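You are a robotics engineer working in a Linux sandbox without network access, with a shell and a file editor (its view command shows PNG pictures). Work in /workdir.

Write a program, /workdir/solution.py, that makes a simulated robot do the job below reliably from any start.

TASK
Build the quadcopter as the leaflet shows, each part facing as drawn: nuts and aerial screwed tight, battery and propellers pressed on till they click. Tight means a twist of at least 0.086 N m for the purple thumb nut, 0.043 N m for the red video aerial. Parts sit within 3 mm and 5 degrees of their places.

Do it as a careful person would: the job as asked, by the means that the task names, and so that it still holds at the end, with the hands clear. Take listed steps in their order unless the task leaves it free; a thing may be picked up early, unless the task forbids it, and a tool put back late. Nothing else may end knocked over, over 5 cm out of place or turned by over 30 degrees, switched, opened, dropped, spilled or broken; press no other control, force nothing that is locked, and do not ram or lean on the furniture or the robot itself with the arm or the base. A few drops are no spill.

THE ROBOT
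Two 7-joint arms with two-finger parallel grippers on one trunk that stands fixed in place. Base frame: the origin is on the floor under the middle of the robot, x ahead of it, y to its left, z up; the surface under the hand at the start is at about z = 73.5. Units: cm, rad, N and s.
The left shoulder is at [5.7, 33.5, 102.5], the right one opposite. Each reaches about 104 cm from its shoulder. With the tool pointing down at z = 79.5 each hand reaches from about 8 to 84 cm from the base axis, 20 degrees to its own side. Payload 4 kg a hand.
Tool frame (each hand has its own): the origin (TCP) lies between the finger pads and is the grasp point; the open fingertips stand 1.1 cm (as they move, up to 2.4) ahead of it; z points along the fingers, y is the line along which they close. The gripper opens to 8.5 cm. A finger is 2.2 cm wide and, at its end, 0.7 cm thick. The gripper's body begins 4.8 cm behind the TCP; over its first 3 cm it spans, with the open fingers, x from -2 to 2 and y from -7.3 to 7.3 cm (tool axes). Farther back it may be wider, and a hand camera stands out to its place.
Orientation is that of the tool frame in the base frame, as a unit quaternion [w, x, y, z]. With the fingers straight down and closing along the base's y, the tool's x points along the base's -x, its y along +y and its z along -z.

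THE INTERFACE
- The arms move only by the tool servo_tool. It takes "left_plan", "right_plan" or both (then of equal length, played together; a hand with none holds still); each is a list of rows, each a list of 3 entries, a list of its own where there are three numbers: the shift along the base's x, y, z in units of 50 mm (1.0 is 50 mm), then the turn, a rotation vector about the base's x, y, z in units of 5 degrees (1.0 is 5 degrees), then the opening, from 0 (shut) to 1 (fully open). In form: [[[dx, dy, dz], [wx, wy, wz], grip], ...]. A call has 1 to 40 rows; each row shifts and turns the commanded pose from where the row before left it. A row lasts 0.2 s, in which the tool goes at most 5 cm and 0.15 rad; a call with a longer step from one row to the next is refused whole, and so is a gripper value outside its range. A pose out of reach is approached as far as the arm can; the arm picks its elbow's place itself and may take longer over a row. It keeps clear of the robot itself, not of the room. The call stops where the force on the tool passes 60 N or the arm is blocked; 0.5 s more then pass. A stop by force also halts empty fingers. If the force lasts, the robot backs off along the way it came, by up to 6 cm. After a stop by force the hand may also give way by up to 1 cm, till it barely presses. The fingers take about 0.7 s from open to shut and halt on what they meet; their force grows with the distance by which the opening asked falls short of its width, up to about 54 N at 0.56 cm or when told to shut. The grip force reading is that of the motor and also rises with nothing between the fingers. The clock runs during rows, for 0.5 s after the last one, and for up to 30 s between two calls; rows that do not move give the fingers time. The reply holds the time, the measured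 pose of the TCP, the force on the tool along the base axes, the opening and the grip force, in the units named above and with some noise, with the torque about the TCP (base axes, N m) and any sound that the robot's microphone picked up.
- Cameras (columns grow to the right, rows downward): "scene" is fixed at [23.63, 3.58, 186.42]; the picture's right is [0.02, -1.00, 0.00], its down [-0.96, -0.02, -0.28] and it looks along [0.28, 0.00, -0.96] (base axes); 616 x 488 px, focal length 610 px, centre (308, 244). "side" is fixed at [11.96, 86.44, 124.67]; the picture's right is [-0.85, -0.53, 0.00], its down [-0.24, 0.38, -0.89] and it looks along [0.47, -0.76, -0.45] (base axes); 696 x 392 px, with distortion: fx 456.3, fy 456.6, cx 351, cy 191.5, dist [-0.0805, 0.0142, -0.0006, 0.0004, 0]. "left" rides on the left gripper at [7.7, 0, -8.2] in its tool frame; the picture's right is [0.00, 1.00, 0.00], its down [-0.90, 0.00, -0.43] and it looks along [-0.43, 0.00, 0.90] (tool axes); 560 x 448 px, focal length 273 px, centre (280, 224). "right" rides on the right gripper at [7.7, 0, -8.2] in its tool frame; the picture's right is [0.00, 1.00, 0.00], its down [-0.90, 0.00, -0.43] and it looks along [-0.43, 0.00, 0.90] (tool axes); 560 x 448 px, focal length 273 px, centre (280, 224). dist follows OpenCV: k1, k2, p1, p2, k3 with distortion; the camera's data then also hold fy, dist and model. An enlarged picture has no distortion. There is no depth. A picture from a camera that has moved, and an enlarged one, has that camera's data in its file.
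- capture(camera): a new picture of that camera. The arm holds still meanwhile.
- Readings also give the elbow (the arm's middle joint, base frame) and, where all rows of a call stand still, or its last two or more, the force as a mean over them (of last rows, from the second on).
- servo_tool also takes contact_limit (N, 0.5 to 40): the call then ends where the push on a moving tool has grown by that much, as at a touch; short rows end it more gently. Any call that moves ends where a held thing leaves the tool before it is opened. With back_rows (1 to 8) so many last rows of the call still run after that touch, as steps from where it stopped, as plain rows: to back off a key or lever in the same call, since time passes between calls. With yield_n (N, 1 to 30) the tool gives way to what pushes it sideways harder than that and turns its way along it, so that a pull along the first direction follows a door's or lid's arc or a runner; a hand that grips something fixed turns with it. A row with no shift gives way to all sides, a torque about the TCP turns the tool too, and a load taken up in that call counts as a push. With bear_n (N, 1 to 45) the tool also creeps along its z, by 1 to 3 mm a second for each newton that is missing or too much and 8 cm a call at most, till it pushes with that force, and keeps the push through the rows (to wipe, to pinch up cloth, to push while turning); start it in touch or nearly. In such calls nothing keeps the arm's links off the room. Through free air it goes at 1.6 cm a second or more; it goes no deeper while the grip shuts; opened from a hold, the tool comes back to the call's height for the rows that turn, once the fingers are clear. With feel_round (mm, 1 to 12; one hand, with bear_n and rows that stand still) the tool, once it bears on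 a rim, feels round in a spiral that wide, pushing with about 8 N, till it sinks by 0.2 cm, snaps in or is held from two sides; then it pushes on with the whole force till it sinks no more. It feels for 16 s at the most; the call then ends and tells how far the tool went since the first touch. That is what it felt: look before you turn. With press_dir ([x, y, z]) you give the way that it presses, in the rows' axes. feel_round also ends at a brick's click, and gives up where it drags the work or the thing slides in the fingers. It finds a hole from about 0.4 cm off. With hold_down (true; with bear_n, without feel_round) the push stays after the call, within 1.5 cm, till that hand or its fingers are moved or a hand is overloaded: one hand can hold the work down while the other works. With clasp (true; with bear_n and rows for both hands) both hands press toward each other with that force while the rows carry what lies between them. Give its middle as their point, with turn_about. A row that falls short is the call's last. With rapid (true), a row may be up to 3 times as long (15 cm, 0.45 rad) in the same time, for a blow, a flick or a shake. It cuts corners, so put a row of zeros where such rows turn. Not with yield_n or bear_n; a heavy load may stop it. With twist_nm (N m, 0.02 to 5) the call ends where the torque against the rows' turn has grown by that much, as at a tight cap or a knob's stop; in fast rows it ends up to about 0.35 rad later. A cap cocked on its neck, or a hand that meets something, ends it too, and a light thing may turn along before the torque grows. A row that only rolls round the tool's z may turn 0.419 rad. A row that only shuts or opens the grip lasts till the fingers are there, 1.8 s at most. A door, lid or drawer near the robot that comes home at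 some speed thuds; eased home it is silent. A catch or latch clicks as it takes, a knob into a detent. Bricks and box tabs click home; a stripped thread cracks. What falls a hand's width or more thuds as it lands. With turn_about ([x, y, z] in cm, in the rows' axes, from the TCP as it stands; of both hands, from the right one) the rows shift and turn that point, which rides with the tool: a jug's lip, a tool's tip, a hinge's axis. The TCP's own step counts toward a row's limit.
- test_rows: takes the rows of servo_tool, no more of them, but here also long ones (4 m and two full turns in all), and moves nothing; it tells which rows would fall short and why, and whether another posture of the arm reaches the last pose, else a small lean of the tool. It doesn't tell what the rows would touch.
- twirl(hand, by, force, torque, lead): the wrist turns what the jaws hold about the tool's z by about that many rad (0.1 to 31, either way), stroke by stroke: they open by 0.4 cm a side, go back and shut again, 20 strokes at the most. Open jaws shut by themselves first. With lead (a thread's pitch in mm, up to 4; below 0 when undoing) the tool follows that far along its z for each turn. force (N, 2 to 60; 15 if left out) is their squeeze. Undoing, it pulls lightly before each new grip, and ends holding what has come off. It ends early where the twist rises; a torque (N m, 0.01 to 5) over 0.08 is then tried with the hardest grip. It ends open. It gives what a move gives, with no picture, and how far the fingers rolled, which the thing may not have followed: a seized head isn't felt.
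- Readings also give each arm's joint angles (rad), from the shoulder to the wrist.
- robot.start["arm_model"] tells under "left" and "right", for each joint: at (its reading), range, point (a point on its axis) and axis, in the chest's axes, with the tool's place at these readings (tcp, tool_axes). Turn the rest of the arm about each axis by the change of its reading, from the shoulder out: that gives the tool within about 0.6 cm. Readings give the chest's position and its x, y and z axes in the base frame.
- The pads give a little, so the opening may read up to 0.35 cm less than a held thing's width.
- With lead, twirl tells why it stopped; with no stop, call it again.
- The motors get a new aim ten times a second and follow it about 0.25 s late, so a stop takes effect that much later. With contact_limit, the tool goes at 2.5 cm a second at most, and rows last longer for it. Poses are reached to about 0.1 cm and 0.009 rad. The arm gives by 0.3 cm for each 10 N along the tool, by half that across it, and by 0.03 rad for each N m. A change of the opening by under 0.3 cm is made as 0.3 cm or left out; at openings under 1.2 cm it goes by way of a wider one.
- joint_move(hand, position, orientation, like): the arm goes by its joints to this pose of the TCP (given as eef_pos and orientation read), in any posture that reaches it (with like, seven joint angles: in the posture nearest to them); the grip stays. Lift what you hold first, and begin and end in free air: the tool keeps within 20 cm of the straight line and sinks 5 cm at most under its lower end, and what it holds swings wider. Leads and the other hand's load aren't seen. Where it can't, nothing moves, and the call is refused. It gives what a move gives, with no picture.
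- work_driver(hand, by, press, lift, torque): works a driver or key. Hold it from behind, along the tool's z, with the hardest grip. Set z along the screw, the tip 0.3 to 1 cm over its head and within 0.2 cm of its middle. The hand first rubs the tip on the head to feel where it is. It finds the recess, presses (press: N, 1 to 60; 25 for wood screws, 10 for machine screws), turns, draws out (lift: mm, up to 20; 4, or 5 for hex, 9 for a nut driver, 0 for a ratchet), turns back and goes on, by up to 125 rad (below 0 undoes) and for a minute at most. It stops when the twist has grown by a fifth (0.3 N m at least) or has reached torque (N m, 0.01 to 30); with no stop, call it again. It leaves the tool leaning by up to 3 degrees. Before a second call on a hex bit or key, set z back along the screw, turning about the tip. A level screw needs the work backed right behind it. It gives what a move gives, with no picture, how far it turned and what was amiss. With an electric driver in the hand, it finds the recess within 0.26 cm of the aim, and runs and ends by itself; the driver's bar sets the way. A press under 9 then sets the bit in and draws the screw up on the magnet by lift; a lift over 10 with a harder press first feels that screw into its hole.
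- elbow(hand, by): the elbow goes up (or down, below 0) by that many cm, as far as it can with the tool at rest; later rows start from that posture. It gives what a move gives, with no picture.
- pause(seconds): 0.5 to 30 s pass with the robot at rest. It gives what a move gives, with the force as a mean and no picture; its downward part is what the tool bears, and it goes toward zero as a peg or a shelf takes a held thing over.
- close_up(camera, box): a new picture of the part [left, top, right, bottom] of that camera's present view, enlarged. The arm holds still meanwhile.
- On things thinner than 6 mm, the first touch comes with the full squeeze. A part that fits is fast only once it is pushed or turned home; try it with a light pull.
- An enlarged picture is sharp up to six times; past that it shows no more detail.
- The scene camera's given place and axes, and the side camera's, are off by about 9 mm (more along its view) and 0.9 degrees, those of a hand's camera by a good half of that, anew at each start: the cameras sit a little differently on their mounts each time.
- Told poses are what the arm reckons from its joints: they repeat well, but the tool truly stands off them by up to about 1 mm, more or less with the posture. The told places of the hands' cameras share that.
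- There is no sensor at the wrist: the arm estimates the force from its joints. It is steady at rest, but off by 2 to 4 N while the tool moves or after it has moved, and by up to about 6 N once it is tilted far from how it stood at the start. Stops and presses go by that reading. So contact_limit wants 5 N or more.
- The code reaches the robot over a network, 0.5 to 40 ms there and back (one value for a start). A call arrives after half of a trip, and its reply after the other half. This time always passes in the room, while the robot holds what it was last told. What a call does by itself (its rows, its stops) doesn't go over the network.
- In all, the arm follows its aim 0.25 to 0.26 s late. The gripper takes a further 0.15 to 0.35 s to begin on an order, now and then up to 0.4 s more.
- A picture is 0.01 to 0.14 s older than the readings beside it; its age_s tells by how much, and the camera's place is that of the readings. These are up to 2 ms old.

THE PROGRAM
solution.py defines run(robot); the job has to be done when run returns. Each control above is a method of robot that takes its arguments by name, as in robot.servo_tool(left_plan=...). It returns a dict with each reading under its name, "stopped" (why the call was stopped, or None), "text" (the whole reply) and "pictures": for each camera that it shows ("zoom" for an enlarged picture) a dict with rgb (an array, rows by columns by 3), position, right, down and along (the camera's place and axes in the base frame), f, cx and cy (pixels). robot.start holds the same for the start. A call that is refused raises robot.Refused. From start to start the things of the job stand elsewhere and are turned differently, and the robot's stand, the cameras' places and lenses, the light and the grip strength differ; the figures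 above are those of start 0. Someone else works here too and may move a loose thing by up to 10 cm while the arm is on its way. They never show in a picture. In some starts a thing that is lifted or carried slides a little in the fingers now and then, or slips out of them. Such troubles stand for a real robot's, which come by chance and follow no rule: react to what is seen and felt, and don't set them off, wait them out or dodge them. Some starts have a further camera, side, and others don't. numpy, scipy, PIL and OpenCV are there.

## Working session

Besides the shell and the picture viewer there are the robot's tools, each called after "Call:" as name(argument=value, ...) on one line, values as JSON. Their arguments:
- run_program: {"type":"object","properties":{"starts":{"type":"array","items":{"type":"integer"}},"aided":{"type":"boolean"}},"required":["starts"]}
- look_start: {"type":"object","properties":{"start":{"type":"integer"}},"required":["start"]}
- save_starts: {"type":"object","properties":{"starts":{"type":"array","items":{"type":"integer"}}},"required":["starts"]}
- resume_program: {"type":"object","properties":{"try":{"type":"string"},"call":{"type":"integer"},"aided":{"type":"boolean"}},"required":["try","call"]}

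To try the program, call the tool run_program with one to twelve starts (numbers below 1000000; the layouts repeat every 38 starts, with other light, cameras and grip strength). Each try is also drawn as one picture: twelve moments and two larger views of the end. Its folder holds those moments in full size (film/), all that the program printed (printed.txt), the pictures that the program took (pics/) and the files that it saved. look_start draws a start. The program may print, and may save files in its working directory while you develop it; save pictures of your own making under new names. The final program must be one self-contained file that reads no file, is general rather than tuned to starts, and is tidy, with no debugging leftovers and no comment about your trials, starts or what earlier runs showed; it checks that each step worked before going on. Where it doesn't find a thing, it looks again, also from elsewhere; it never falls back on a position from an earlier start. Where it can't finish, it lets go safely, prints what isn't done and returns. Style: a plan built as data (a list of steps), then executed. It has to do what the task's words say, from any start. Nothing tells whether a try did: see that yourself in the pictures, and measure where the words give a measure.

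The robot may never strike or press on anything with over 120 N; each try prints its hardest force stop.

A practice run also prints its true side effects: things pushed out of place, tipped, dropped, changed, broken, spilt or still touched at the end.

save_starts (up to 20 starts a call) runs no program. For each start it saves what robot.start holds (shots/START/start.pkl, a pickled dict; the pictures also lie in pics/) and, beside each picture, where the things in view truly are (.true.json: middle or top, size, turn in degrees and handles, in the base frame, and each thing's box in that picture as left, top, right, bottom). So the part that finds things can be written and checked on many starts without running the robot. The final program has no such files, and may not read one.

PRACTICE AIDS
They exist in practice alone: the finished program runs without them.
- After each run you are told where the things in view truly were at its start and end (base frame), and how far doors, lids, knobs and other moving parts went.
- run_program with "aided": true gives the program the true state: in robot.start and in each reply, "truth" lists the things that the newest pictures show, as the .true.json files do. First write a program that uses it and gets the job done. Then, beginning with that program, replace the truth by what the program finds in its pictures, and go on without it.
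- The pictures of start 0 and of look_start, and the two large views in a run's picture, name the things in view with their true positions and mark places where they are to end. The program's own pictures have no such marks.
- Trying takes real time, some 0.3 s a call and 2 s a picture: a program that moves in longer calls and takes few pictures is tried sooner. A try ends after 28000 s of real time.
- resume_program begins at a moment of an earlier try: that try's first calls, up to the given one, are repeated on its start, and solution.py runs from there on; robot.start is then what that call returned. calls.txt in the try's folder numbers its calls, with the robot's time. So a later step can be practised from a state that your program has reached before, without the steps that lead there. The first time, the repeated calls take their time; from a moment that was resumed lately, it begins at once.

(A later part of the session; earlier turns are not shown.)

```bash
cd /workdir; cat src/f_hand.py src/g_kinds.py src/h_bench.py
```

```text
# ----------------------------------------------------------------------------
# The hands: reach, motion and pictures.
# ----------------------------------------------------------------------------

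DOWN = turn("y", 180)
FULL_OPENING = 8.5
CAMERA_MOUNT = pose([[0, -0.9026, -0.4305], [1, 0, 0], [0, -0.4305, 0.9026]], (7.695, 0, -8.084))
UPPER_ARM, FOREARM, WRIST = 42.1, 31.4, 31.0


class Trouble(Exception):
    """A step did not go as planned."""


def tool_at(place, yaw, lean=0.0):
    """A tool pointing down; a lean tips it away from its camera's side, which goes down."""
    return shift(*place) @ turn("z", yaw) @ turn("y", -lean) @ DOWN


def lean_and_yaw(T):
    """Split a tool's orientation into a lean (rotation vector) and a yaw."""
    axis = np.cross(-UP, T[:3, 2])
    lean = unit(axis) * np.arctan2(np.linalg.norm(axis), -T[2, 2])
    return lean, yaw_of(from_step(np.r_[0, 0, 0, -lean]) @ T @ DOWN)


class Hand:
    def __init__(self, robot, name, readings):
        self.robot, self.name, self.readings = robot, name, readings
        self.side = 1 if name == "left" else -1
        self.shoulder = np.add(robot.start["chest position"], robot.start["arm_model"][name]["point"][1])
        self.opening = min(FULL_OPENING, self.width)
        self.correction = np.eye(4)
        self.bias = np.zeros(3)
        self.shunned = []
        self.parked = False
        self.clicked = False
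        self.load, self.load_pose, self.grip, self.origin = None, None, None, None

    def reading(self, key):
        return self.readings[f"{self.name}_{key}"]

    @property
    def width(self):
        return self.reading("grip_width")

    @property
    def tool(self):
        rotation = Rotation.from_quat(np.roll(self.reading("orientation"), -1)).as_matrix()
        return pose(rotation, self.reading("eef_pos") + self.bias)

    @property
    def mount(self):
        return CAMERA_MOUNT @ self.correction

    def send(self, control, **arguments):
        reply = getattr(self.robot, control)(**arguments)
        self.readings.update(reply)
        self.clicked |= any(sound in str(reply.get("heard")) for sound in ("snap", "click"))
        return reply

    # Reach

    def bearing(self, T):
        return np.degrees(np.arctan2(*(apply(T, (0, 0, -WRIST)) - self.shoulder)[1::-1]))

    def posture(self, T):
        """The arm's stretch, the wrist's bend and its roll for tool poses, with the elbow up."""
        to_wrist = T[..., :3, 3] - WRIST * T[..., :3, 2] - self.shoulder
        stretch = np.linalg.norm(to_wrist, axis=-1, keepdims=True)
        ahead = to_wrist / stretch
        along = np.minimum(UPPER_ARM, (stretch ** 2 + UPPER_ARM ** 2 - FOREARM ** 2) / (2 * stretch))
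        elbow = ahead * along + unit(UP - ahead * ahead[..., 2:]) * np.sqrt(UPPER_ARM ** 2 - along ** 2)
        x, y, z = np.einsum("...ji,...j->i...", T[..., :3, :3], unit(to_wrist - elbow))
        return stretch[..., 0], np.degrees(np.arccos(z)), np.degrees(np.arctan2(y, x))

    def strain(self, T):
        """How awkward tool poses are for the arm: 0 when easy, above 1 when out of reach."""
        stretch, bend, roll = self.posture(T)
        limits = [(stretch - 63) / 9, (35 - stretch) / 8, (bend - 98) / 14, (25 - bend) / 15, (abs(roll) - 130) / 28]
        for failed, strain in self.shunned:
            limits.append(strain * (np.abs(T - failed)[..., :3, :] * [10, 10, 10, 1] < 3).all((-1, -2)))
        return np.maximum(0, np.max(limits, 0))

    # Motion

    def route(self, start, goal, fineness=1.0):
        """Poses from start to goal, turning the way that keeps the wrist within its range."""
        (lean0, yaw0), (lean1, yaw1) = lean_and_yaw(start), lean_and_yaw(goal)
        roll0 = self.posture(start)[2]
        if np.allclose(start, self.tool, atol=1e-6):
            measured = -self.side * np.degrees(self.reading("joint angles")[6])
            roll0 = measured + wrap(roll0 - measured)
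        expected = self.posture(goal)[2] - roll0 + wrap(self.bearing(goal) - self.bearing(start))
        spin = expected + wrap(yaw1 - yaw0 - expected)
        if abs(wrap(spin)) < 10:
            spin = wrap(spin)
        way = goal[:3, 3] - start[:3, 3]
        angle = abs(spin) + np.degrees(np.linalg.norm(lean1 - lean0))
        count = max(1, int(np.ceil(max(np.linalg.norm(way) / 3.5, angle / 7.5) / fineness)))
        return [from_step(np.r_[start[:3, 3] + s * way, lean0 + s * (lean1 - lean0)])
                @ turn("z", yaw0 + s * spin) @ DOWN for s in np.arange(1, count + 1) / count]

    def row(self, step=(0, 0, 0), rotation=(0, 0, 0)):
        return [[float(d) / 5 for d in step], [float(np.degrees(w)) / 5 for w in rotation],
                float(np.clip(self.opening / FULL_OPENING, 0, 1))]

    def play(self, rows, **options):
        for first in range(0, len(rows), 40):
            reply = self.send("servo_tool", **{f"{self.name}_plan": rows[first:first + 40]}, **options)
            if reply["stopped"]:
                break
        return reply

    def go(self, *goals, **options):
        """Move through the goals; whether it got there undisturbed."""
        poses = [self.tool]
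        for goal in goals:
            poses += self.route(poses[-1], goal)
        rows = [self.row(b[:3, 3] - a[:3, 3], to_step(b @ inverse(a))[3:]) for a, b in zip(poses, poses[1:])]
        return not self.play(rows, **options)["stopped"]

    def slide(self, way, stride=2.0, **options):
        """Move straight by a vector, in rows of that length."""
        count = max(1, int(np.ceil(np.linalg.norm(way) / stride)))
        return self.play([self.row(np.asarray(way) / count)] * count, **options)

    def miss(self, goal):
        """By how much the tool is off a pose, turns counted at a lever of 5 cm."""
        step = to_step(inverse(goal) @ self.tool)
        return max(np.linalg.norm(step[:3]), 5 * np.linalg.norm(step[3:]))

    def set_opening(self, width):
        self.opening = width
        self.play([self.row()])

    def bear(self, force, rows=5):
        """Push along the tool's axis; a force of 1 eases off again."""
        self.play([self.row()] * rows, bear_n=force)

    # Pictures

    def aimed_at(self, point, yaw, lean, distance):
        """The tool pose from which the camera looks straight at a point."""
        T = tool_at(point, yaw, lean)
        return T @ shift(*-apply(self.mount, (0, 0, distance)))

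    def shoot(self, middle, share):
        """An enlarged picture; its middle and its size are given as shares of the whole."""
        size = np.array(self.robot.start["pictures"][self.name]["rgb"].shape[1::-1])
        half = np.clip(share, 1 / 6, 0.99) / 2
        middle = np.clip(middle, half, 1 - half)
        box = np.clip(np.round([(middle - half) * size, (middle + half) * size], 1), 0, size)
        picture = self.robot.close_up(camera=self.name, box=box.ravel().tolist())["pictures"]["zoom"]
        view = View(picture, self.correction)
        view.tool = view.told @ inverse(CAMERA_MOUNT)
        self.bias = view.tool[:3, 3] - self.reading("eef_pos")
        return view

    def shoot_at(self, points, margin=0.8):
        """An enlarged picture that just takes in the points."""
        lens = self.robot.start["pictures"][self.name]
        size = np.array(lens["rgb"].shape[1::-1], float)
        local = apply(inverse(self.tool @ self.mount), points)
        depth = np.maximum(local[:, 2:], 2.0)
        pixels, pad = (lens["cx"], lens["cy"]) + lens["f"] * local[:, :2] / depth, lens["f"] * margin / depth
        low, high = np.clip((pixels - pad).min(0) / size, 0, 1), np.clip((pixels + pad).max(0) / size, 0, 1)
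        return self.shoot((low + high) / 2, (high - low).max())

    def calibrate(self, sightings, shape):
        """Correct the camera's mount so that the sightings (view, pose) of one thing on the table agree."""
        corners = shape.points[::max(1, len(shape.points) // 40)]
        seen = [(view.told, apply(inverse(view.camera) @ T, corners)) for view, T in sightings]

        def errors(values):
            truth = sightings[0][1].copy()
            truth = flat(*truth[:2, 3] + values[6:8], yaw_of(truth) + values[8], TABLE)
            gaps = []
            for told, local in seen:
                expected = apply(inverse(told @ from_step(values[:6])) @ truth, corners)
                gaps.append((expected[:, :2] / expected[:, 2:] - local[:, :2] / local[:, 2:]) * 20)
            return np.r_[np.ravel(gaps), 0.1 * values[:3], 5 * values[3:6]]

        solution = least_squares(errors, np.zeros(9), loss="soft_l1", f_scale=0.05)
        self.correction = from_step(solution.x[:6])
        return np.sqrt(np.mean(solution.fun ** 2))


# ----------------------------------------------------------------------------
# The kinds of thing on the table, and the plan.
# ----------------------------------------------------------------------------

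UPRIGHT = np.eye(4)
ACROSS, ALONG, ENDWISE = ([axis, -axis] for axis in np.eye(3)[[1, 0, 2]])
ROUND = [heading(angle) for angle in range(0, 360, 15)]


@dataclass
class Grip:
    """A place for the jaws: its middle, its width, the lines to close along and how far below it the tips go."""
    point: tuple
    width: float
    lines: list
    depth: float
    drawback: float = 0.0


class Kind:
    """A kind of thing.

    The period is the turn about z after which it looks the same, 0 if it is round. The rests
    are the ways it may lie on the table, and the lookout is the side to have the camera on.
    """

    def __init__(self, name, solids, grips=(), period=360, rests=(UPRIGHT,), lookout=None):
        self.name, self.shape, self.grips, self.period = name, Shape(solids), grips, period
        self.rests, self.lookout = rests, lookout
        low, high = self.shape.points.min(0), self.shape.points.max(0)
        self.bounds = Shape([prism(oblong(low[0], high[0], low[1], high[1]), low[2], high[2], "unsure")])
        self.spins = range(0, 360, period or 15)

    @cached_property
    def patterns(self):
        return [Pattern(self.shape, rest, self.period or 1 if tilt_of(rest) < 5 else 360) for rest in self.rests]

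    @cached_property
    def cloud(self):
        return self.shape.surface(0.35 if self.shape.radius < 20 else 1.2)


ARM_GRIPS = [Grip((2.0, 0, 1.7), 1.61, ACROSS, 0.65), Grip((4.6, 0, 1.6), 1.42, ACROSS, 0.65, 0.3),
             Grip((MOTOR, 0, 3.2), 2.8, ROUND, 0.6, 0.6)]
PROPELLER_GRIPS = [Grip((0, 0, 1.3), 1.42, ROUND, 0.5)]

LEAFLET = Kind("leaflet", leaflet())
BOTTOM = Kind("bottom plate", bottom_plate(), [Grip((0, 0, 0.65), 6.6, ACROSS, 0.4)])
TOP = Kind("top plate", top_plate(), [Grip((0, 0, 0.9), 4.22, ACROSS, 0.42), Grip((0, 0, 0.8), 7.92, ALONG, 0.35, 1.0)])
YELLOW_PROPELLER = Kind("yellow propeller", propeller("yellow", 1), PROPELLER_GRIPS, 120)
BLUE_PROPELLER = Kind("blue propeller", propeller("blue", -1), PROPELLER_GRIPS, 120)
BATTERY = Kind("battery", battery(), [Grip((0, 0, 2.1), 3.51, ACROSS, 0.75), Grip((0, 0, 2.1), 7.22, ALONG, 0.8, 0.6)])
RED_ARM = Kind("red arm", motor_arm("red"), ARM_GRIPS, lookout=(-1, 0, 0))
WHITE_ARM = Kind("white arm", motor_arm("white"), ARM_GRIPS, lookout=(-1, 0, 0))
DRIVER = Kind("driver board", driver_board(), [Grip((0, 0, 0.8), 3.9, ACROSS, 0.5)])
CONTROLLER = Kind("flight controller", controller(),
                  [Grip((0, 0, 0.8), 3.9, ACROSS, 0.5), Grip((0, 0, 0.8), 3.9, ALONG, 0.5, 0.3)])
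AERIAL = Kind("aerial", aerial(), [Grip((0, 0, 6.05), 1.79, ROUND, 0.8), Grip((0, 0, 3.6), 7.21, ENDWISE, 0.6, 0.8)],
              0, [shift(z=0.65) @ turn("y", 87.4)])
STAND = Kind("stand", stand(), period=90)
CAMERA = Kind("camera", drone_camera(), [Grip((0, 0, 1.7), 2.4, ACROSS, 0.65)])
NUT = Kind("thumb nut", thumb_nut(), [Grip((0, 0, 1.45), 1.54, ROUND, 0.37)], 0)

# What to look for and how many, the things that are hardest to mistake first.
INVENTORY = [(LEAFLET, 1), (BOTTOM, 1), (TOP, 1), (YELLOW_PROPELLER, 2), (BLUE_PROPELLER, 2), (BATTERY, 1),
             (RED_ARM, 2), (WHITE_ARM, 2), (DRIVER, 1), (CONTROLLER, 1), (AERIAL, 1), (STAND, 1), (CAMERA, 1), (NUT, 4)]
EARLY = (DRIVER, CONTROLLER, CAMERA)


@dataclass
class Step:
    """A part goes onto its seat, a pose on the host.

    It is free from lead cm above the seat, and slides down to stop cm above it. From there it
    is screwed or pressed home. Once snug, a screw is tightened by a turn under a push (N).
    """
    name: str
    kind: Kind
    host: str
    seat: np.ndarray
    lead: float
    stop: float = 0.0
    fastening: str = "none"
    tightening: float = 0.0
    push: float = 0.0


BASE = "bottom plate"
QUARTERS = {"front left": 45, "front right": -45, "rear left": 135, "rear right": -135}
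PLAN = [
    Step("driver board", DRIVER, BASE, shift(z=0.91), 2.5),
    Step("flight controller", CONTROLLER, BASE, shift(z=1.86), 1.55),
    Step("camera", CAMERA, BASE, shift(6.4, 0, 0.89), 0.75),
    *[Step(f"{quarter} arm", RED_ARM if "front" in quarter else WHITE_ARM, BASE,
           turn("z", angle) @ shift(STUD, 0, 0.04), 4.55) for quarter, angle in QUARTERS.items()],
    Step("top plate", TOP, BASE, shift(z=ROOF + 0.04), 1.55),
    *[Step(f"{quarter} nut", NUT, BASE, turn("z", angle) @ shift(STUD, 0, ROOF + 0.33), 1.25, 0.41, "screw", 56, 15)
      for quarter, angle in QUARTERS.items()],
    Step("aerial", AERIAL, "top plate", shift(-6.4, 0, 0.52), 0.7, 0.2, "screw", 16, 7),
    Step("battery", BATTERY, "top plate", shift(z=0.38), 0.9, 0.13, "press"),
    *[Step(f"{quarter} propeller", BLUE_PROPELLER if quarter in ("front left", "rear right") else YELLOW_PROPELLER,
           f"{quarter} arm", shift(MOTOR, 0, BELL + 0.07), 0.8, 0.14, "press") for quarter in QUARTERS],
]


def place_in_drone(step):
    """A step's seat in the frame of the bottom plate."""
    host = [other for other in PLAN if other.name == step.host]
    return place_in_drone(host[0]) @ step.seat if host else step.seat


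# ----------------------------------------------------------------------------
# The bench: where everything is, and where there is room.
# ----------------------------------------------------------------------------

ON_TABLE = (1.5, 1.5, 0.01, 0.03, 0.03, 20)


@lru_cache(None)
def whole_hand(tenths):
    return Shape(gripper(tenths / 10) + wrist())


def form_of_hand(width):
    return whole_hand(round(10 * width))


@lru_cache(None)
def fingers(tenths):
    """The gripper as it hides things from its own camera."""
    return Shape(gripper(tenths / 10, 0.06))


class Part:
    """A thing with its pose, None while that is not known; a mounted part rides on the base."""

    def __init__(self, kind):
        self.kind, self.shape = kind, kind.shape
        self.base, self.placed = None, None

    @property
    def pose(self):
        if self.base is None:
            return self.placed
        return None if self.base.pose is None else self.base.pose @ self.placed

    @pose.setter
    def pose(self, T):
        self.placed = T if self.base is None else inverse(self.base.pose) @ T

    def ride_on(self, base):
        T, self.base = self.pose, base
        self.pose = T

    @property
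    def middle(self):
        return apply(self.pose, self.shape.middle)

    @property
    def cloud(self):
        return apply(self.pose, self.kind.cloud)


class Bench:
    def __init__(self):
        self.parts = [Part(kind) for kind, count in INVENTORY for _ in range(count)]
        self.leaflet, self.base = self.parts[:2]
        self.built = {BASE: self.base}
        self.drone = BOTTOM
        self.table = None

    def known(self, but=()):
        return [part for part in self.parts if part.pose is not None and part not in but]

    def loose(self):
        return [part for part in self.known([self.base]) if part.kind.grips and part.base is None]

    def perched(self):
        """The part that is on the drone but not yet mounted, if any."""
        return next((part for part in self.parts if part.base and part not in self.built.values()), None)

    def near(self, place, distance, but=()):
        return [part for part in self.known(but) if np.linalg.norm(part.middle - place) < distance + part.shape.radius]

    def scene(self, place, distance, but=()):
        return [(part.shape, part.pose) for part in self.near(place, distance, but)]

    def attach(self, name, part):
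        """Count a part as belonging to the drone from now on."""
        self.built[name] = part
        self.drone = Kind("drone", [*self.drone.shape.solids, *(solid.moved(part.placed) for solid in part.shape.solids)])

    def looks_of(self, part):
        return self.drone if part is self.base else part.kind

    def missing(self):
        return [part for part in self.parts if part.base is None and part.pose is None]

    def room(self, form, T, but=(), within=3.0):
        """The least gap between a shape and the things around it; the leaflet is given a wide berth."""
        gap = within
        for part in self.near(apply(T, form.middle), form.radius + within, but):
            berth = 1.0 if part.kind is LEAFLET else 0.0
            gap = min(gap, form.gap(apply(inverse(T) @ part.pose, part.kind.cloud), gap + berth) - berth)
        return gap

    def neighbours(self, form, T, within, but=()):
        """The loose parts that come near a shape, the nearest first."""
        gaps = {part: form.gap(apply(inverse(T), part.cloud), within) for part in self.loose() if part not in but}
        return sorted((part for part in gaps if gaps[part] < within), key=gaps.get)

    def confirm(self, views):
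        """Measure the things anew where they were thought to be, and forget those that aren't there."""
        for part in [self.base, *self.loose()]:
            if part.pose is not None:
                merit, T = self.trial(views, self.looks_of(part), part.pose, 1.0)
                part.pose = T if merit > 0.35 else None

    def identify(self, views, wanted):
        """Find the wanted parts in the views, among the things that are not yet accounted for."""
        for part in wanted:
            part.pose = None
        screen = None if self.leaflet.pose is None else apply(self.leaflet.pose, LEAFLET.shape.points)
        chart = Chart(views, self.table, screen)
        taken = chart.covered(np.concatenate([np.zeros((1, 3))] + [part.cloud for part in self.known([self.leaflet])]), 0.35)
        for kind in dict.fromkeys(map(self.looks_of, wanted)):
            missing = [part for part in wanted if self.looks_of(part) is kind]
            proposals = [match for pattern in kind.patterns for match in chart.matches(pattern, taken, len(missing) + 3)]
            trials = [self.trial(views, kind, guess, score) for score, guess in proposals]
            for score, T in sorted(trials, key=lambda trial: -trial[0]):
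                if missing and score > 0.25 and taken[chart.cells(apply(T, kind.cloud))].mean() < 0.55:
                    missing.pop().pose = T
                    taken |= chart.covered(apply(T, kind.cloud), 0.35)

    def trial(self, views, kind, guess, score):
        """Fit a proposal to the views that show it best; its merit and its pose."""
        def merit(view):
            shown = view.inside(view.project(apply(guess, kind.shape.points))).mean()
            return shown - 0.5 * abs(unit(view.eye - guess[:3, 3])[2] - 0.87)
        outcomes = []
        for view in sorted(views, key=merit)[-3:]:
            if merit(view) > max(map(merit, views)) - 0.3:
                found = fit([view], kind.shape, guess, (), ON_TABLE, 1.0)
                outcomes.append((np.sqrt(score) * found.score * likeness(view, kind.shape, found.pose), found.pose))
        return max(outcomes, key=lambda outcome: outcome[0])
```

```bash
cd /workdir; cat src/i_choose.py src/j_move.py src/k_look.py
```

```text
# ----------------------------------------------------------------------------
# Choosing: grasps, places to set things down, and the place to build.
# ----------------------------------------------------------------------------

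LEANS = (0, 12, -12, 24, -24, 35, -35, 45, -45, 52, -52)
LEAST_ROOM = 0.12
RAKE_OPENING, RAKE_LENGTH = 0.8, 8.0


@dataclass
class Transfer:
    """A way to take a part somewhere; the hold is the tool's pose in the part's frame."""
    part: Part
    hand: Hand
    grip: Grip
    hold: np.ndarray
    opening: float
    goal: np.ndarray
    cost: float


def lean_of(T):
    return np.degrees(np.arccos(np.clip(-T[..., 2, 2], -1, 1)))


def holds_on(kind, T, leans):
    """The grips, tool poses (in the part's frame) and drawbacks with which a part can be taken up.

    A leaning finger dips one corner, so it holds the part near that corner, and deeper if it can.
    """
    for grip in kind.grips:
        point = apply(T, grip.point)
        for across in grip.lines @ T[:3, :3].T:
            if abs(across[2]) > (0.13 if tilt_of(T) > 30 else 0.5):
                continue
            ahead = unit(np.cross(across, UP))
            frame = inverse(T) @ pose(np.column_stack([ahead, across, np.cross(ahead, across)]), point)
            deepest = point[2] - TABLE - 0.2 - abs(across[2]) * (grip.width / 2 + 1.5)
            for lean in leans:
                sine, cosine = np.sin(np.radians(lean)), np.cos(np.radians(lean))
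                aside = np.clip(sine, -0.5, 0.5)
                for depth in {min(deepest, grip.depth + more) for more in ((0, 0.6) if lean else (0,))}:
                    beyond = (depth - (1.1 - abs(aside)) * abs(sine)) / cosine
                    if beyond > -0.05:
                        hold = frame @ turn("y", -lean) @ DOWN @ shift(-aside, 0, beyond - fingertip(grip.width))
                        yield grip, hold, grip.drawback + max(0, 0.35 - beyond)


def room_to_grip(bench, part, T, grip, hold, opening):
    """The least gap around the hand, open and shut, when it is at a part in this pose."""
    tool, gap = T @ hold, 1.0
    for width in (opening, grip.width + 0.3):
        form = form_of_hand(width)
        heights = apply(tool, form.points)[:, 2] - TABLE
        if heights.min() < 0.1 or heights[form.points[:, 2] < -3].min() < 0.8:
            return -1.0
        if form.gap(apply(inverse(hold), part.kind.cloud), 0.1) < 0.03:
            return -1.0
        gap = bench.room(form, tool, [part], gap)
    return gap


def best_transfer(bench, hands, part, start, goals, straight):
    """The cheapest way to take a part from a pose to one of the goals, or None.

    If it is to be straight, the tool has to point down at the goal.
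    """
    holds = list(holds_on(part.kind, start, (0,) if straight else LEANS))
    if not holds or not len(goals):
        return None
    grips, in_part, drawbacks = map(np.array, zip(*holds))
    picks, places = start @ in_part, np.array(goals)[:, None] @ in_part
    turning = np.arccos(np.clip(((places[..., :3, :3] * picks[:, :3, :3]).sum((-1, -2)) - 1) / 2, -1, 1))
    awkward = (drawbacks + 0.05 * turning + (lean_of(picks) + lean_of(places)) / 80
               + np.where(lean_of(places) > (2 if straight else 55), np.inf, 0))
    if straight and part.kind.lookout is not None:
        awkward += 0.15 * (1 - in_part[:, :3, 0] @ part.kind.lookout)
    strains = np.array([np.broadcast_arrays(hand.strain(picks), hand.strain(places)) for hand in hands])
    costs = awkward + np.where(strains.max(1) > 1, np.inf, 0.5 * (strains ** 2).sum(1))

    @lru_cache(None)
    def room_at_start(k):
        grip, hold = grips[k], in_part[k]
        openings = [min(FULL_OPENING, grip.width + more) for more in (1.5, 0.8)]
        rooms = [room_to_grip(bench, part, start, grip, hold, opening) for opening in openings]
        return (rooms[0], openings[0]) if rooms[0] >= min(0.5, rooms[1]) else (rooms[1], openings[1])

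    best = None
    for index in np.argsort(costs, axis=None)[:3000]:
        h, g, k = np.unravel_index(index, costs.shape)
        if costs[h, g, k] >= (best.cost - 0.05 if best else np.inf):
            break
        grip, hold, (room, opening) = grips[k], in_part[k], room_at_start(k)
        if room > LEAST_ROOM:
            room = min(room, room_to_grip(bench, part, goals[g], grip, hold, grip.width + 0.7))
            cost = costs[h, g, k] + max(0, 0.6 - room)
            if room > LEAST_ROOM and (best is None or cost < best.cost):
                best = Transfer(part, hands[h], grip, hold, opening, goals[g], cost)
    return best


def gap_to_drone(sites, points):
    """How far points lie from the finished drone's arms and body, for sites given as (x, y, yaw)."""
    sites = np.asarray(sites, float)
    local = (points[:, :2] @ [1, 1j] - (sites[..., :2] @ [1, 1j])[..., None]) * np.exp(-1j * np.radians(sites[..., 2:] + 45))
    along, aside = np.maximum(abs(local.real), abs(local.imag)), np.minimum(abs(local.real), abs(local.imag))
    return np.minimum(np.hypot(np.maximum(along - STUD - MOTOR, 0), aside) - 1.6, abs(local) - 8.2)


def in_the_way(sites, part, T):
    """Whether a loose part in this pose hampers the building, or could no longer be taken up."""
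    grip = apply(T, [part.kind.grips[0].point])
    wide_berth = 8.0 if part.kind.period == 120 else 4.0
    return ((gap_to_drone(sites, apply(T, part.kind.cloud[::25])).min(-1) < 1.5)
            | (gap_to_drone(sites, grip)[..., 0] < wide_berth))


def best_site(bench, hands):
    """Where to build, as (x, y, yaw): where the fewest things have to be moved beforehand."""
    here = (*bench.base.pose[:2, 3], yaw_of(bench.base.pose))
    sites = np.array([here, *product(range(36, 72, 2), range(-30, 31, 2), here[2] + np.arange(-45, 45, 15))])
    moved = np.arange(len(sites)) > 0
    motors = (sites[:, :2] @ [1, 1j])[:, None] + (STUD + MOTOR) * np.exp(1j * np.radians(sites[:, 2:] + CORNERS))
    motors = np.stack([motors.real, motors.imag], -1)
    shoulders = np.array([hand.shoulder[:2] for hand in hands])
    to_motors = np.linalg.norm(motors - shoulders[:, None, None], axis=-1)
    to_middle = np.linalg.norm(sites[:, :2] - shoulders[:, None], axis=-1)
    reaches_motors = (to_motors.max(-1) < 69) & (to_motors.min(-1) > 30)
    reaches_body = (to_middle < 61) & (to_middle > 37)

    cost = moved * (1.0 + 0.01 * np.linalg.norm(sites[:, :2] - here[:2], axis=1) + 0.001 * abs(sites[:, 2] - here[2]))
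    takes = np.linalg.norm(here[:2] - shoulders, axis=1) < 73
    cost += moved * ~(takes[:, None] & (to_middle < 69)).any(0)
    cost += 0.05 * np.maximum(0, to_middle.min(0) - 55)
    cost += 50 * ((to_motors.min(0).max(-1) > 68) | ~reaches_body.any(0) | (inland(bench.table, motors).min(-1) < 5))
    for part in bench.known([bench.base]):
        if part.kind is LEAFLET:
            cost += 50 * (gap_to_drone(sites, part.cloud[part.cloud[:, 2] < TABLE + 1]).min(-1) < 6)
        elif part.kind is STAND:
            cost += 50 * (gap_to_drone(sites, part.cloud[::25]).min(-1) < 2)
        else:
            takes = np.linalg.norm(part.middle[:2] - shoulders, axis=1) < 70
            delivers = takes[:, None] & (reaches_motors if part.kind.period == 120 else reaches_body)
            hampers = in_the_way(sites, part, part.pose) & (moved | (part.kind not in EARLY))
            cost += np.maximum(hampers, 0.8 * ~delivers.any(0))
    return sites[cost.argmin()]


def free_spots(bench, hands, part, site):
    """Places with room for a part at any yaw, the best first."""
    spots = np.array(list(product(range(28, 80, 2), range(-56, 57, 2))), float)
    size = np.linalg.norm(part.kind.cloud[:, :2] - part.shape.middle[:2], axis=1).max()
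    others = np.concatenate([other.cloud[::8] for other in bench.known([part])])
    room = cKDTree(others[others[:, 2] < TABLE + 8, :2]).query(spots)[0] - size
    clear = gap_to_drone(site, spots) > max(size + 2, 8.5 if part.kind.period == 120 else 5)
    reach = np.array([np.linalg.norm(spots - hand.shoulder[:2], axis=1) for hand in hands])
    cost = (0.3 * np.maximum(0, 6 - room) + 0.03 * np.linalg.norm(spots - part.middle[:2], axis=1)
            + 0.1 * np.maximum(0, abs(reach - 51).min(0) - 11))
    order = [k for k in np.argsort(cost) if clear[k] and room[k] > 1.5 and inland(bench.table, spots[k]) > size + 3]
    chosen = []
    for spot in spots[order]:
        if all(np.linalg.norm(spot - other) > 5 for other in chosen):
            chosen.append(spot)
    return chosen


def resting(kind, spot, rest=UPRIGHT):
    """The poses of a part at rest on a spot."""
    middle = apply(rest, kind.shape.middle)
    return [flat(*spot, yaw, TABLE) @ shift(-middle[0], -middle[1]) @ rest for yaw in range(0, 360, 15)]


def best_relay(bench, hands, part, site, seats):
    """A way to set a part down upright on a free spot from which it can go to its seat, or else nearer to that."""
    spots = free_spots(bench, hands, part, site)
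    options = []
    for spot in spots:
        option = best_transfer(bench, hands, part, part.pose, resting(part.kind, spot), False)
        if option and best_transfer(bench, hands, part, option.goal, seats, True):
            options.append(option)
            if len(options) == 3:
                break
    if options:
        return options[np.argmin([option.cost + 0.1 * k for k, option in enumerate(options)])]
    middle = np.mean([hand.shoulder[:2] for hand in hands], 0) + (42, 0)
    for spot in sorted(spots, key=lambda spot: np.linalg.norm(spot - middle))[:10]:
        for rest in part.kind.rests:
            goals = resting(part.kind, spot, rest)[::2]
            if tilt_of(rest) > 30:
                goals = [T for T in goals if best_transfer(bench, hands, part, T, resting(part.kind, spot), False)]
            option = best_transfer(bench, hands, part, part.pose, goals, False)
            if option:
                return option
    return None


def can_be_taken(bench, hands, part, T):
    return best_transfer(bench, hands, part, T, [T], False) is not None


def best_rake(bench, hands, part):
    """A way to draw a part over the table with the fingertips, as (hand, first tool pose, shift), or None."""
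    form, cloud = form_of_hand(RAKE_OPENING), part.cloud
    options = []
    for hand, turned, lean, aside in product(hands, (0, 25, -25, 50, -50, 90, -90), (0, 24, -24, 40, -40), (0, 1.5, -1.5)):
        outward = np.degrees(np.arctan2(*(part.middle - hand.shoulder)[1::-1])) + turned
        tool = tool_at(part.middle + aside * heading(outward + 90), outward + 180 * (lean < 0), lean)
        tool = shift(z=TABLE + 0.25 - apply(tool, form.points)[:, 2].min()) @ tool
        while hand.strain(tool) < 2 and form.gap(apply(inverse(tool), cloud), 0.5) < 0.5:
            tool = shift(*0.5 * heading(outward)) @ tool
        way = -RAKE_LENGTH * heading(outward)
        if hand.strain(tool) < 0.95 and inland(bench.table, part.middle + way) > part.shape.radius:
            options.append((hand.strain(tool) + abs(turned) / 60 + abs(aside) / 4, hand, tool, way))
    for _, hand, tool, way in sorted(options, key=lambda option: option[0]):
        stages = [shift(*share * way) for share in np.linspace(0, 1, 6)]
        if (all(bench.room(form, stage @ tool, [part]) > 0.2 for stage in stages)
                and all(bench.room(part.shape, stage @ part.pose, [part]) > 0 for stage in stages[3:])):
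            return hand, tool, way
    return None


def best_berth(bench, hand, site):
    """Where to put a load down again: where it came from, if that was on the table, or else on a free spot."""
    part = hand.load
    if apply(hand.origin, part.shape.points)[:, 2].min() < TABLE + 0.3 and bench.room(part.shape, hand.origin, [part]) > 0.3:
        return hand.origin
    goals = [T for spot in free_spots(bench, [hand], part, site)[:4] for T in resting(part.kind, spot)]
    return min(goals, key=lambda T: hand.strain(T @ inverse(hand.load_pose)), default=hand.origin)


# ----------------------------------------------------------------------------
# Moving through free air.
# ----------------------------------------------------------------------------

class Mover:
    def __init__(self, robot):
        readings = dict(robot.start)
        self.hands = [Hand(robot, name, readings) for name in ("left", "right")]
        self.bench = Bench()

    def park(self, hand):
        if not hand.parked:
            self.cross(hand, tool_at((38, 54 * hand.side, TABLE + 32), 90 * hand.side))
            hand.parked = True

    def head_for(self, hand, goal):
        """Move to a pose in free air, or as near as the arm can, with the other hand out of the way."""
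        self.park(self.hands[hand is self.hands[0]])
        hand.parked = False
        self.cross(hand, goal)

    def travel(self, hand, goal):
        self.head_for(hand, goal)
        if hand.miss(goal) > 0.4:
            hand.go(goal)
        if hand.miss(goal) > 0.4:
            hand.shunned.append((goal, 2.0))
            raise Trouble(f"the {hand.name} hand fell short of its pose")

    def cross(self, hand, goal):
        """Move to a pose, passing over all that lies between."""
        start = hand.tool
        forms = [(form_of_hand(max(hand.width, hand.opening)), UPRIGHT)]
        if hand.load:
            forms.append((hand.load.kind.bounds, hand.load_pose))
        for floor in min(start[2, 3], goal[2, 3]) + np.array([0, 1.5, 3, 5, 8, 12, 17, 24]):
            over_start, over_goal = (shift(z=max(0, floor - T[2, 3])) @ T for T in (start, goal))
            if all(apply(T @ held, form.points)[:, 2].min() > TABLE + 1.0
                   and self.bench.room(form, T @ held, [hand.load], 1.2) >= 1.2
                   for T in [over_start, *hand.route(over_start, over_goal, 0.5)] for form, held in forms):
                break
        arrived = hand.go(over_start, over_goal, goal)
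        self.check_load(hand)
        if not arrived:
            raise Trouble(f"the {hand.name} hand was stopped on its way")

    def check_load(self, hand):
        if hand.load and hand.width < hand.grip.width - 0.45:
            part, hand.load = hand.load, None
            part.pose = hand.origin
            raise Trouble(f"the {part.kind.name} slipped out of the fingers")


# ----------------------------------------------------------------------------
# Looking, with the hands' cameras.
# ----------------------------------------------------------------------------

SURVEY_HEIGHT = TABLE + 38.5
CALIBRATION_VIEWS = [(-130, 0, 19), (-90, 22, 22), (-45, 0, 19), (45, 0, 19), (90, -10, 27), (130, 0, 19)]
OUTWARD, INWARD = [(55, 5, 90), (55, 30, 90)], [(55, 56, -90), (55, 30, -90)]
ASLANT = [(42, 30, 40), (42, 5, 30), (62, 5, 30), (64, 30, 45), (60, 42, 180), (56, 12, 165)]
FREE, HELD, SLID = (1, 1, 1, 4, 4, 8), (0.1, 0.1, 0.03, 1, 1, 1), (0.5, 0.05, 0.5, 1, 10, 2)
PINCHED = (1.5, 1.5, 0.03, 0.3, 0.3, 20)
LOOSELY_SEATED, THREADED = (0.1, 0.1, 0.4, 3, 3, 5), (0.04, 0.04, 0.4, 0.7, 0.7, 1)
SLIDES = [from_step([x, 0, z, 0, np.radians(tip), 0]) for tip in (0, 10, -10, 22, -22)
          for x, z in ((0, 0), (0, 0.7), (0.6, 0), (-0.6, 0))]
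SURE = 0.45


def apart(shape, A, B):
    """How far a shape's points lie apart, at most, between two poses."""
    return np.linalg.norm(apply(A, shape.points) - apply(B, shape.points), axis=1).max()


class Observer(Mover):
    def sweep(self, hand, stations):
        views = []
        hand.opening = FULL_OPENING
        for x, y, yaw in stations:
            self.head_for(hand, tool_at((x, y * hand.side, SURVEY_HEIGHT), yaw * hand.side))
            views += [hand.shoot((middle, 0.45), 0.5) for middle in (0.25, 0.75)]
        return views

    def survey(self):
        """Look the table over from both sides, calibrating the cameras in between."""
        bench = self.bench
        for hand in self.hands:
            hand.go(shift(z=SURVEY_HEIGHT - hand.tool[2, 3]) @ hand.tool)
        outward = {hand: self.sweep(hand, OUTWARD) for hand in self.hands}
        views = sum(outward.values(), [])
        self.take_stock(views)
        for hand in self.hands[::-1]:
            self.calibrate(hand)
            for view in outward[hand]:
                view.camera = view.told @ hand.correction
            views += self.sweep(hand, INWARD)
        self.take_stock(views)
        self.find_missing(views)

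    def take_stock(self, views):
        bench = self.bench
        bench.table = Chart(views).tabletop()
        bench.identify(views, [bench.leaflet])
        bench.identify(views, bench.parts[1:])

    def review(self):
        """Look the table over again, since something is not as it was thought to be."""
        views = [view for hand in self.hands for view in self.sweep(hand, INWARD + OUTWARD)]
        self.bench.confirm(views)
        if self.bench.missing():
            self.bench.identify(views, self.bench.missing())
        self.find_missing(views)

    def find_missing(self, views):
        """Look from further sides for what the views did not show."""
        for hand in self.hands:
            if self.bench.missing():
                views = views + self.sweep(hand, ASLANT)
                self.bench.identify(views, self.bench.missing())

    def calibrate(self, hand):
        """Look at one part from all round, and correct the camera's mount till the views agree."""
        def tour(part):
            facing = hand.bearing(tool_at(part.middle, 0)) + 180
            return np.array([hand.aimed_at(part.middle, facing + roll, lean, distance)
                             for roll, lean, distance in CALIBRATION_VIEWS])

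        def drawback(part):
            room = min(self.bench.room(form_of_hand(FULL_OPENING), T) for T in tour(part))
            return hand.strain(tour(part)).max() + (room < 3) + 0.3 * (part.shape.radius < 4) + 0.2 * (part.kind.period == 120)

        targets = [part for part in self.bench.known() if part.kind.grips and part.kind.period]
        for part in sorted(targets, key=drawback)[:4]:
            sightings = []
            for T in tour(part):
                self.head_for(hand, T)
                view = hand.shoot_at(part.cloud, 1.5)
                around_it = self.surroundings(hand, view, part)
                found = fit([view], part.shape, part.pose, around_it, (2, 2, 0.3, 0.3, 0.3, 10), 2.0)
                found = fit([view], part.shape, found.pose, around_it, FREE, 0.4)
                if found.score > 0.5:
                    sightings.append((view, found.pose))
            if len(sightings) >= 5 and hand.calibrate(sightings, part.shape) < 0.07:
                return
        raise Trouble(f"the {hand.name} camera could not be calibrated")

    def surroundings(self, hand, view, *but):
        """What else may show near some parts: the hand itself, its load and their neighbours."""
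        scene = self.bench.scene(but[0].middle, but[0].shape.radius + 3, [*but, hand.load, self.bench.leaflet])
        scene.append((fingers(round(10 * hand.width)), view.tool))
        if hand.load and hand.load not in but:
            scene.append((hand.load.shape, view.tool @ hand.load_pose))
        return scene

    def spot(self, hand, part):
        """Measure a part that should lie about where it was last seen."""
        view = hand.shoot_at(part.cloud, 1.2)
        around_it = self.surroundings(hand, view, part)
        guesses = [part.pose @ turn("z", spin) for spin in ((0, 90, 180, 270) if part.kind is CONTROLLER else (0,))]
        fits = [fit([view], part.shape, guess, around_it, ON_TABLE, 0.8) for guess in guesses]
        merits = [found.score * likeness(view, part.shape, found.pose, around_it) for found in fits]
        if max(merits) < 0.3:
            raise Trouble(f"the {part.kind.name} is not where it was")
        part.pose = fits[np.argmax(merits)].pose

    def measure_grasp(self, hand, part, grip):
        """Measure a part that the fingers have just shut on, which may have turned it; its pose in the hand."""
        view = hand.shoot_at(part.cloud, 0.8)
        point = apply(part.pose, grip.point)
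        guesses = [about(point, turn("z", angle)) @ part.pose for angle in (0, 6, -6, 12, -12, 18, -18, 24, -24)]
        found = best_fit(view, part.shape, guesses, self.surroundings(hand, view, part), PINCHED, 0.4, enough=0.6)
        return inverse(view.tool) @ found.pose if found.score > SURE else None

    def measure_load(self, hand, view):
        """Measure how the load sits in the fingers, where it may have slid."""
        part = hand.load
        part.pose = view.tool @ hand.load_pose
        around_it = self.surroundings(hand, view, part)
        found = fit([view], part.shape, part.pose, around_it, HELD, 0.3, view.tool)
        if found.score < 0.65 or apart(part.shape, part.pose, found.pose) > 0.15:
            pads = (0, 0, fingertip(hand.width) - 0.4)
            guesses = [view.tool @ about(pads, slide) @ hand.load_pose for slide in SLIDES]
            slid = best_fit(view, part.shape, guesses, around_it, SLID, 0.6, view.tool, max(0.7, found.score - 0.03))
            found = slid if slid.score > found.score - 0.03 else found
        if found.score < SURE:
            raise Trouble(f"the {part.kind.name} could not be made out in the fingers")
        part.pose, hand.load_pose = found.pose, inverse(view.tool) @ found.pose

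    def measure_drone(self, hand, view, span):
        bench = self.bench
        point = hand.tool[:3, 3]
        guesses = [about(point, turn("z", angle)) @ bench.base.pose for angle in (0, -3, 3, -6, 6, -9, -12, -16, -20)]
        around_it = self.surroundings(hand, view, *bench.built.values())
        found = best_fit(view, bench.drone.shape, guesses, around_it, ON_TABLE, span, enough=0.6)
        if found.score < SURE:
            raise Trouble("the drone is not where it was")
        bench.base.pose = found.pose

    def measure_host(self, hand, view, host, span):
        """Measure the drone, and then the part of it that is to take another, as that has some play."""
        self.measure_drone(hand, view, span)
        if host is not self.bench.base:
            around_it = self.surroundings(hand, view, host)
            host.pose = fit([view], host.shape, host.pose, around_it, (0.1, 0.1, 0.01, 0.03, 0.03, 1), 0.2).pose
```

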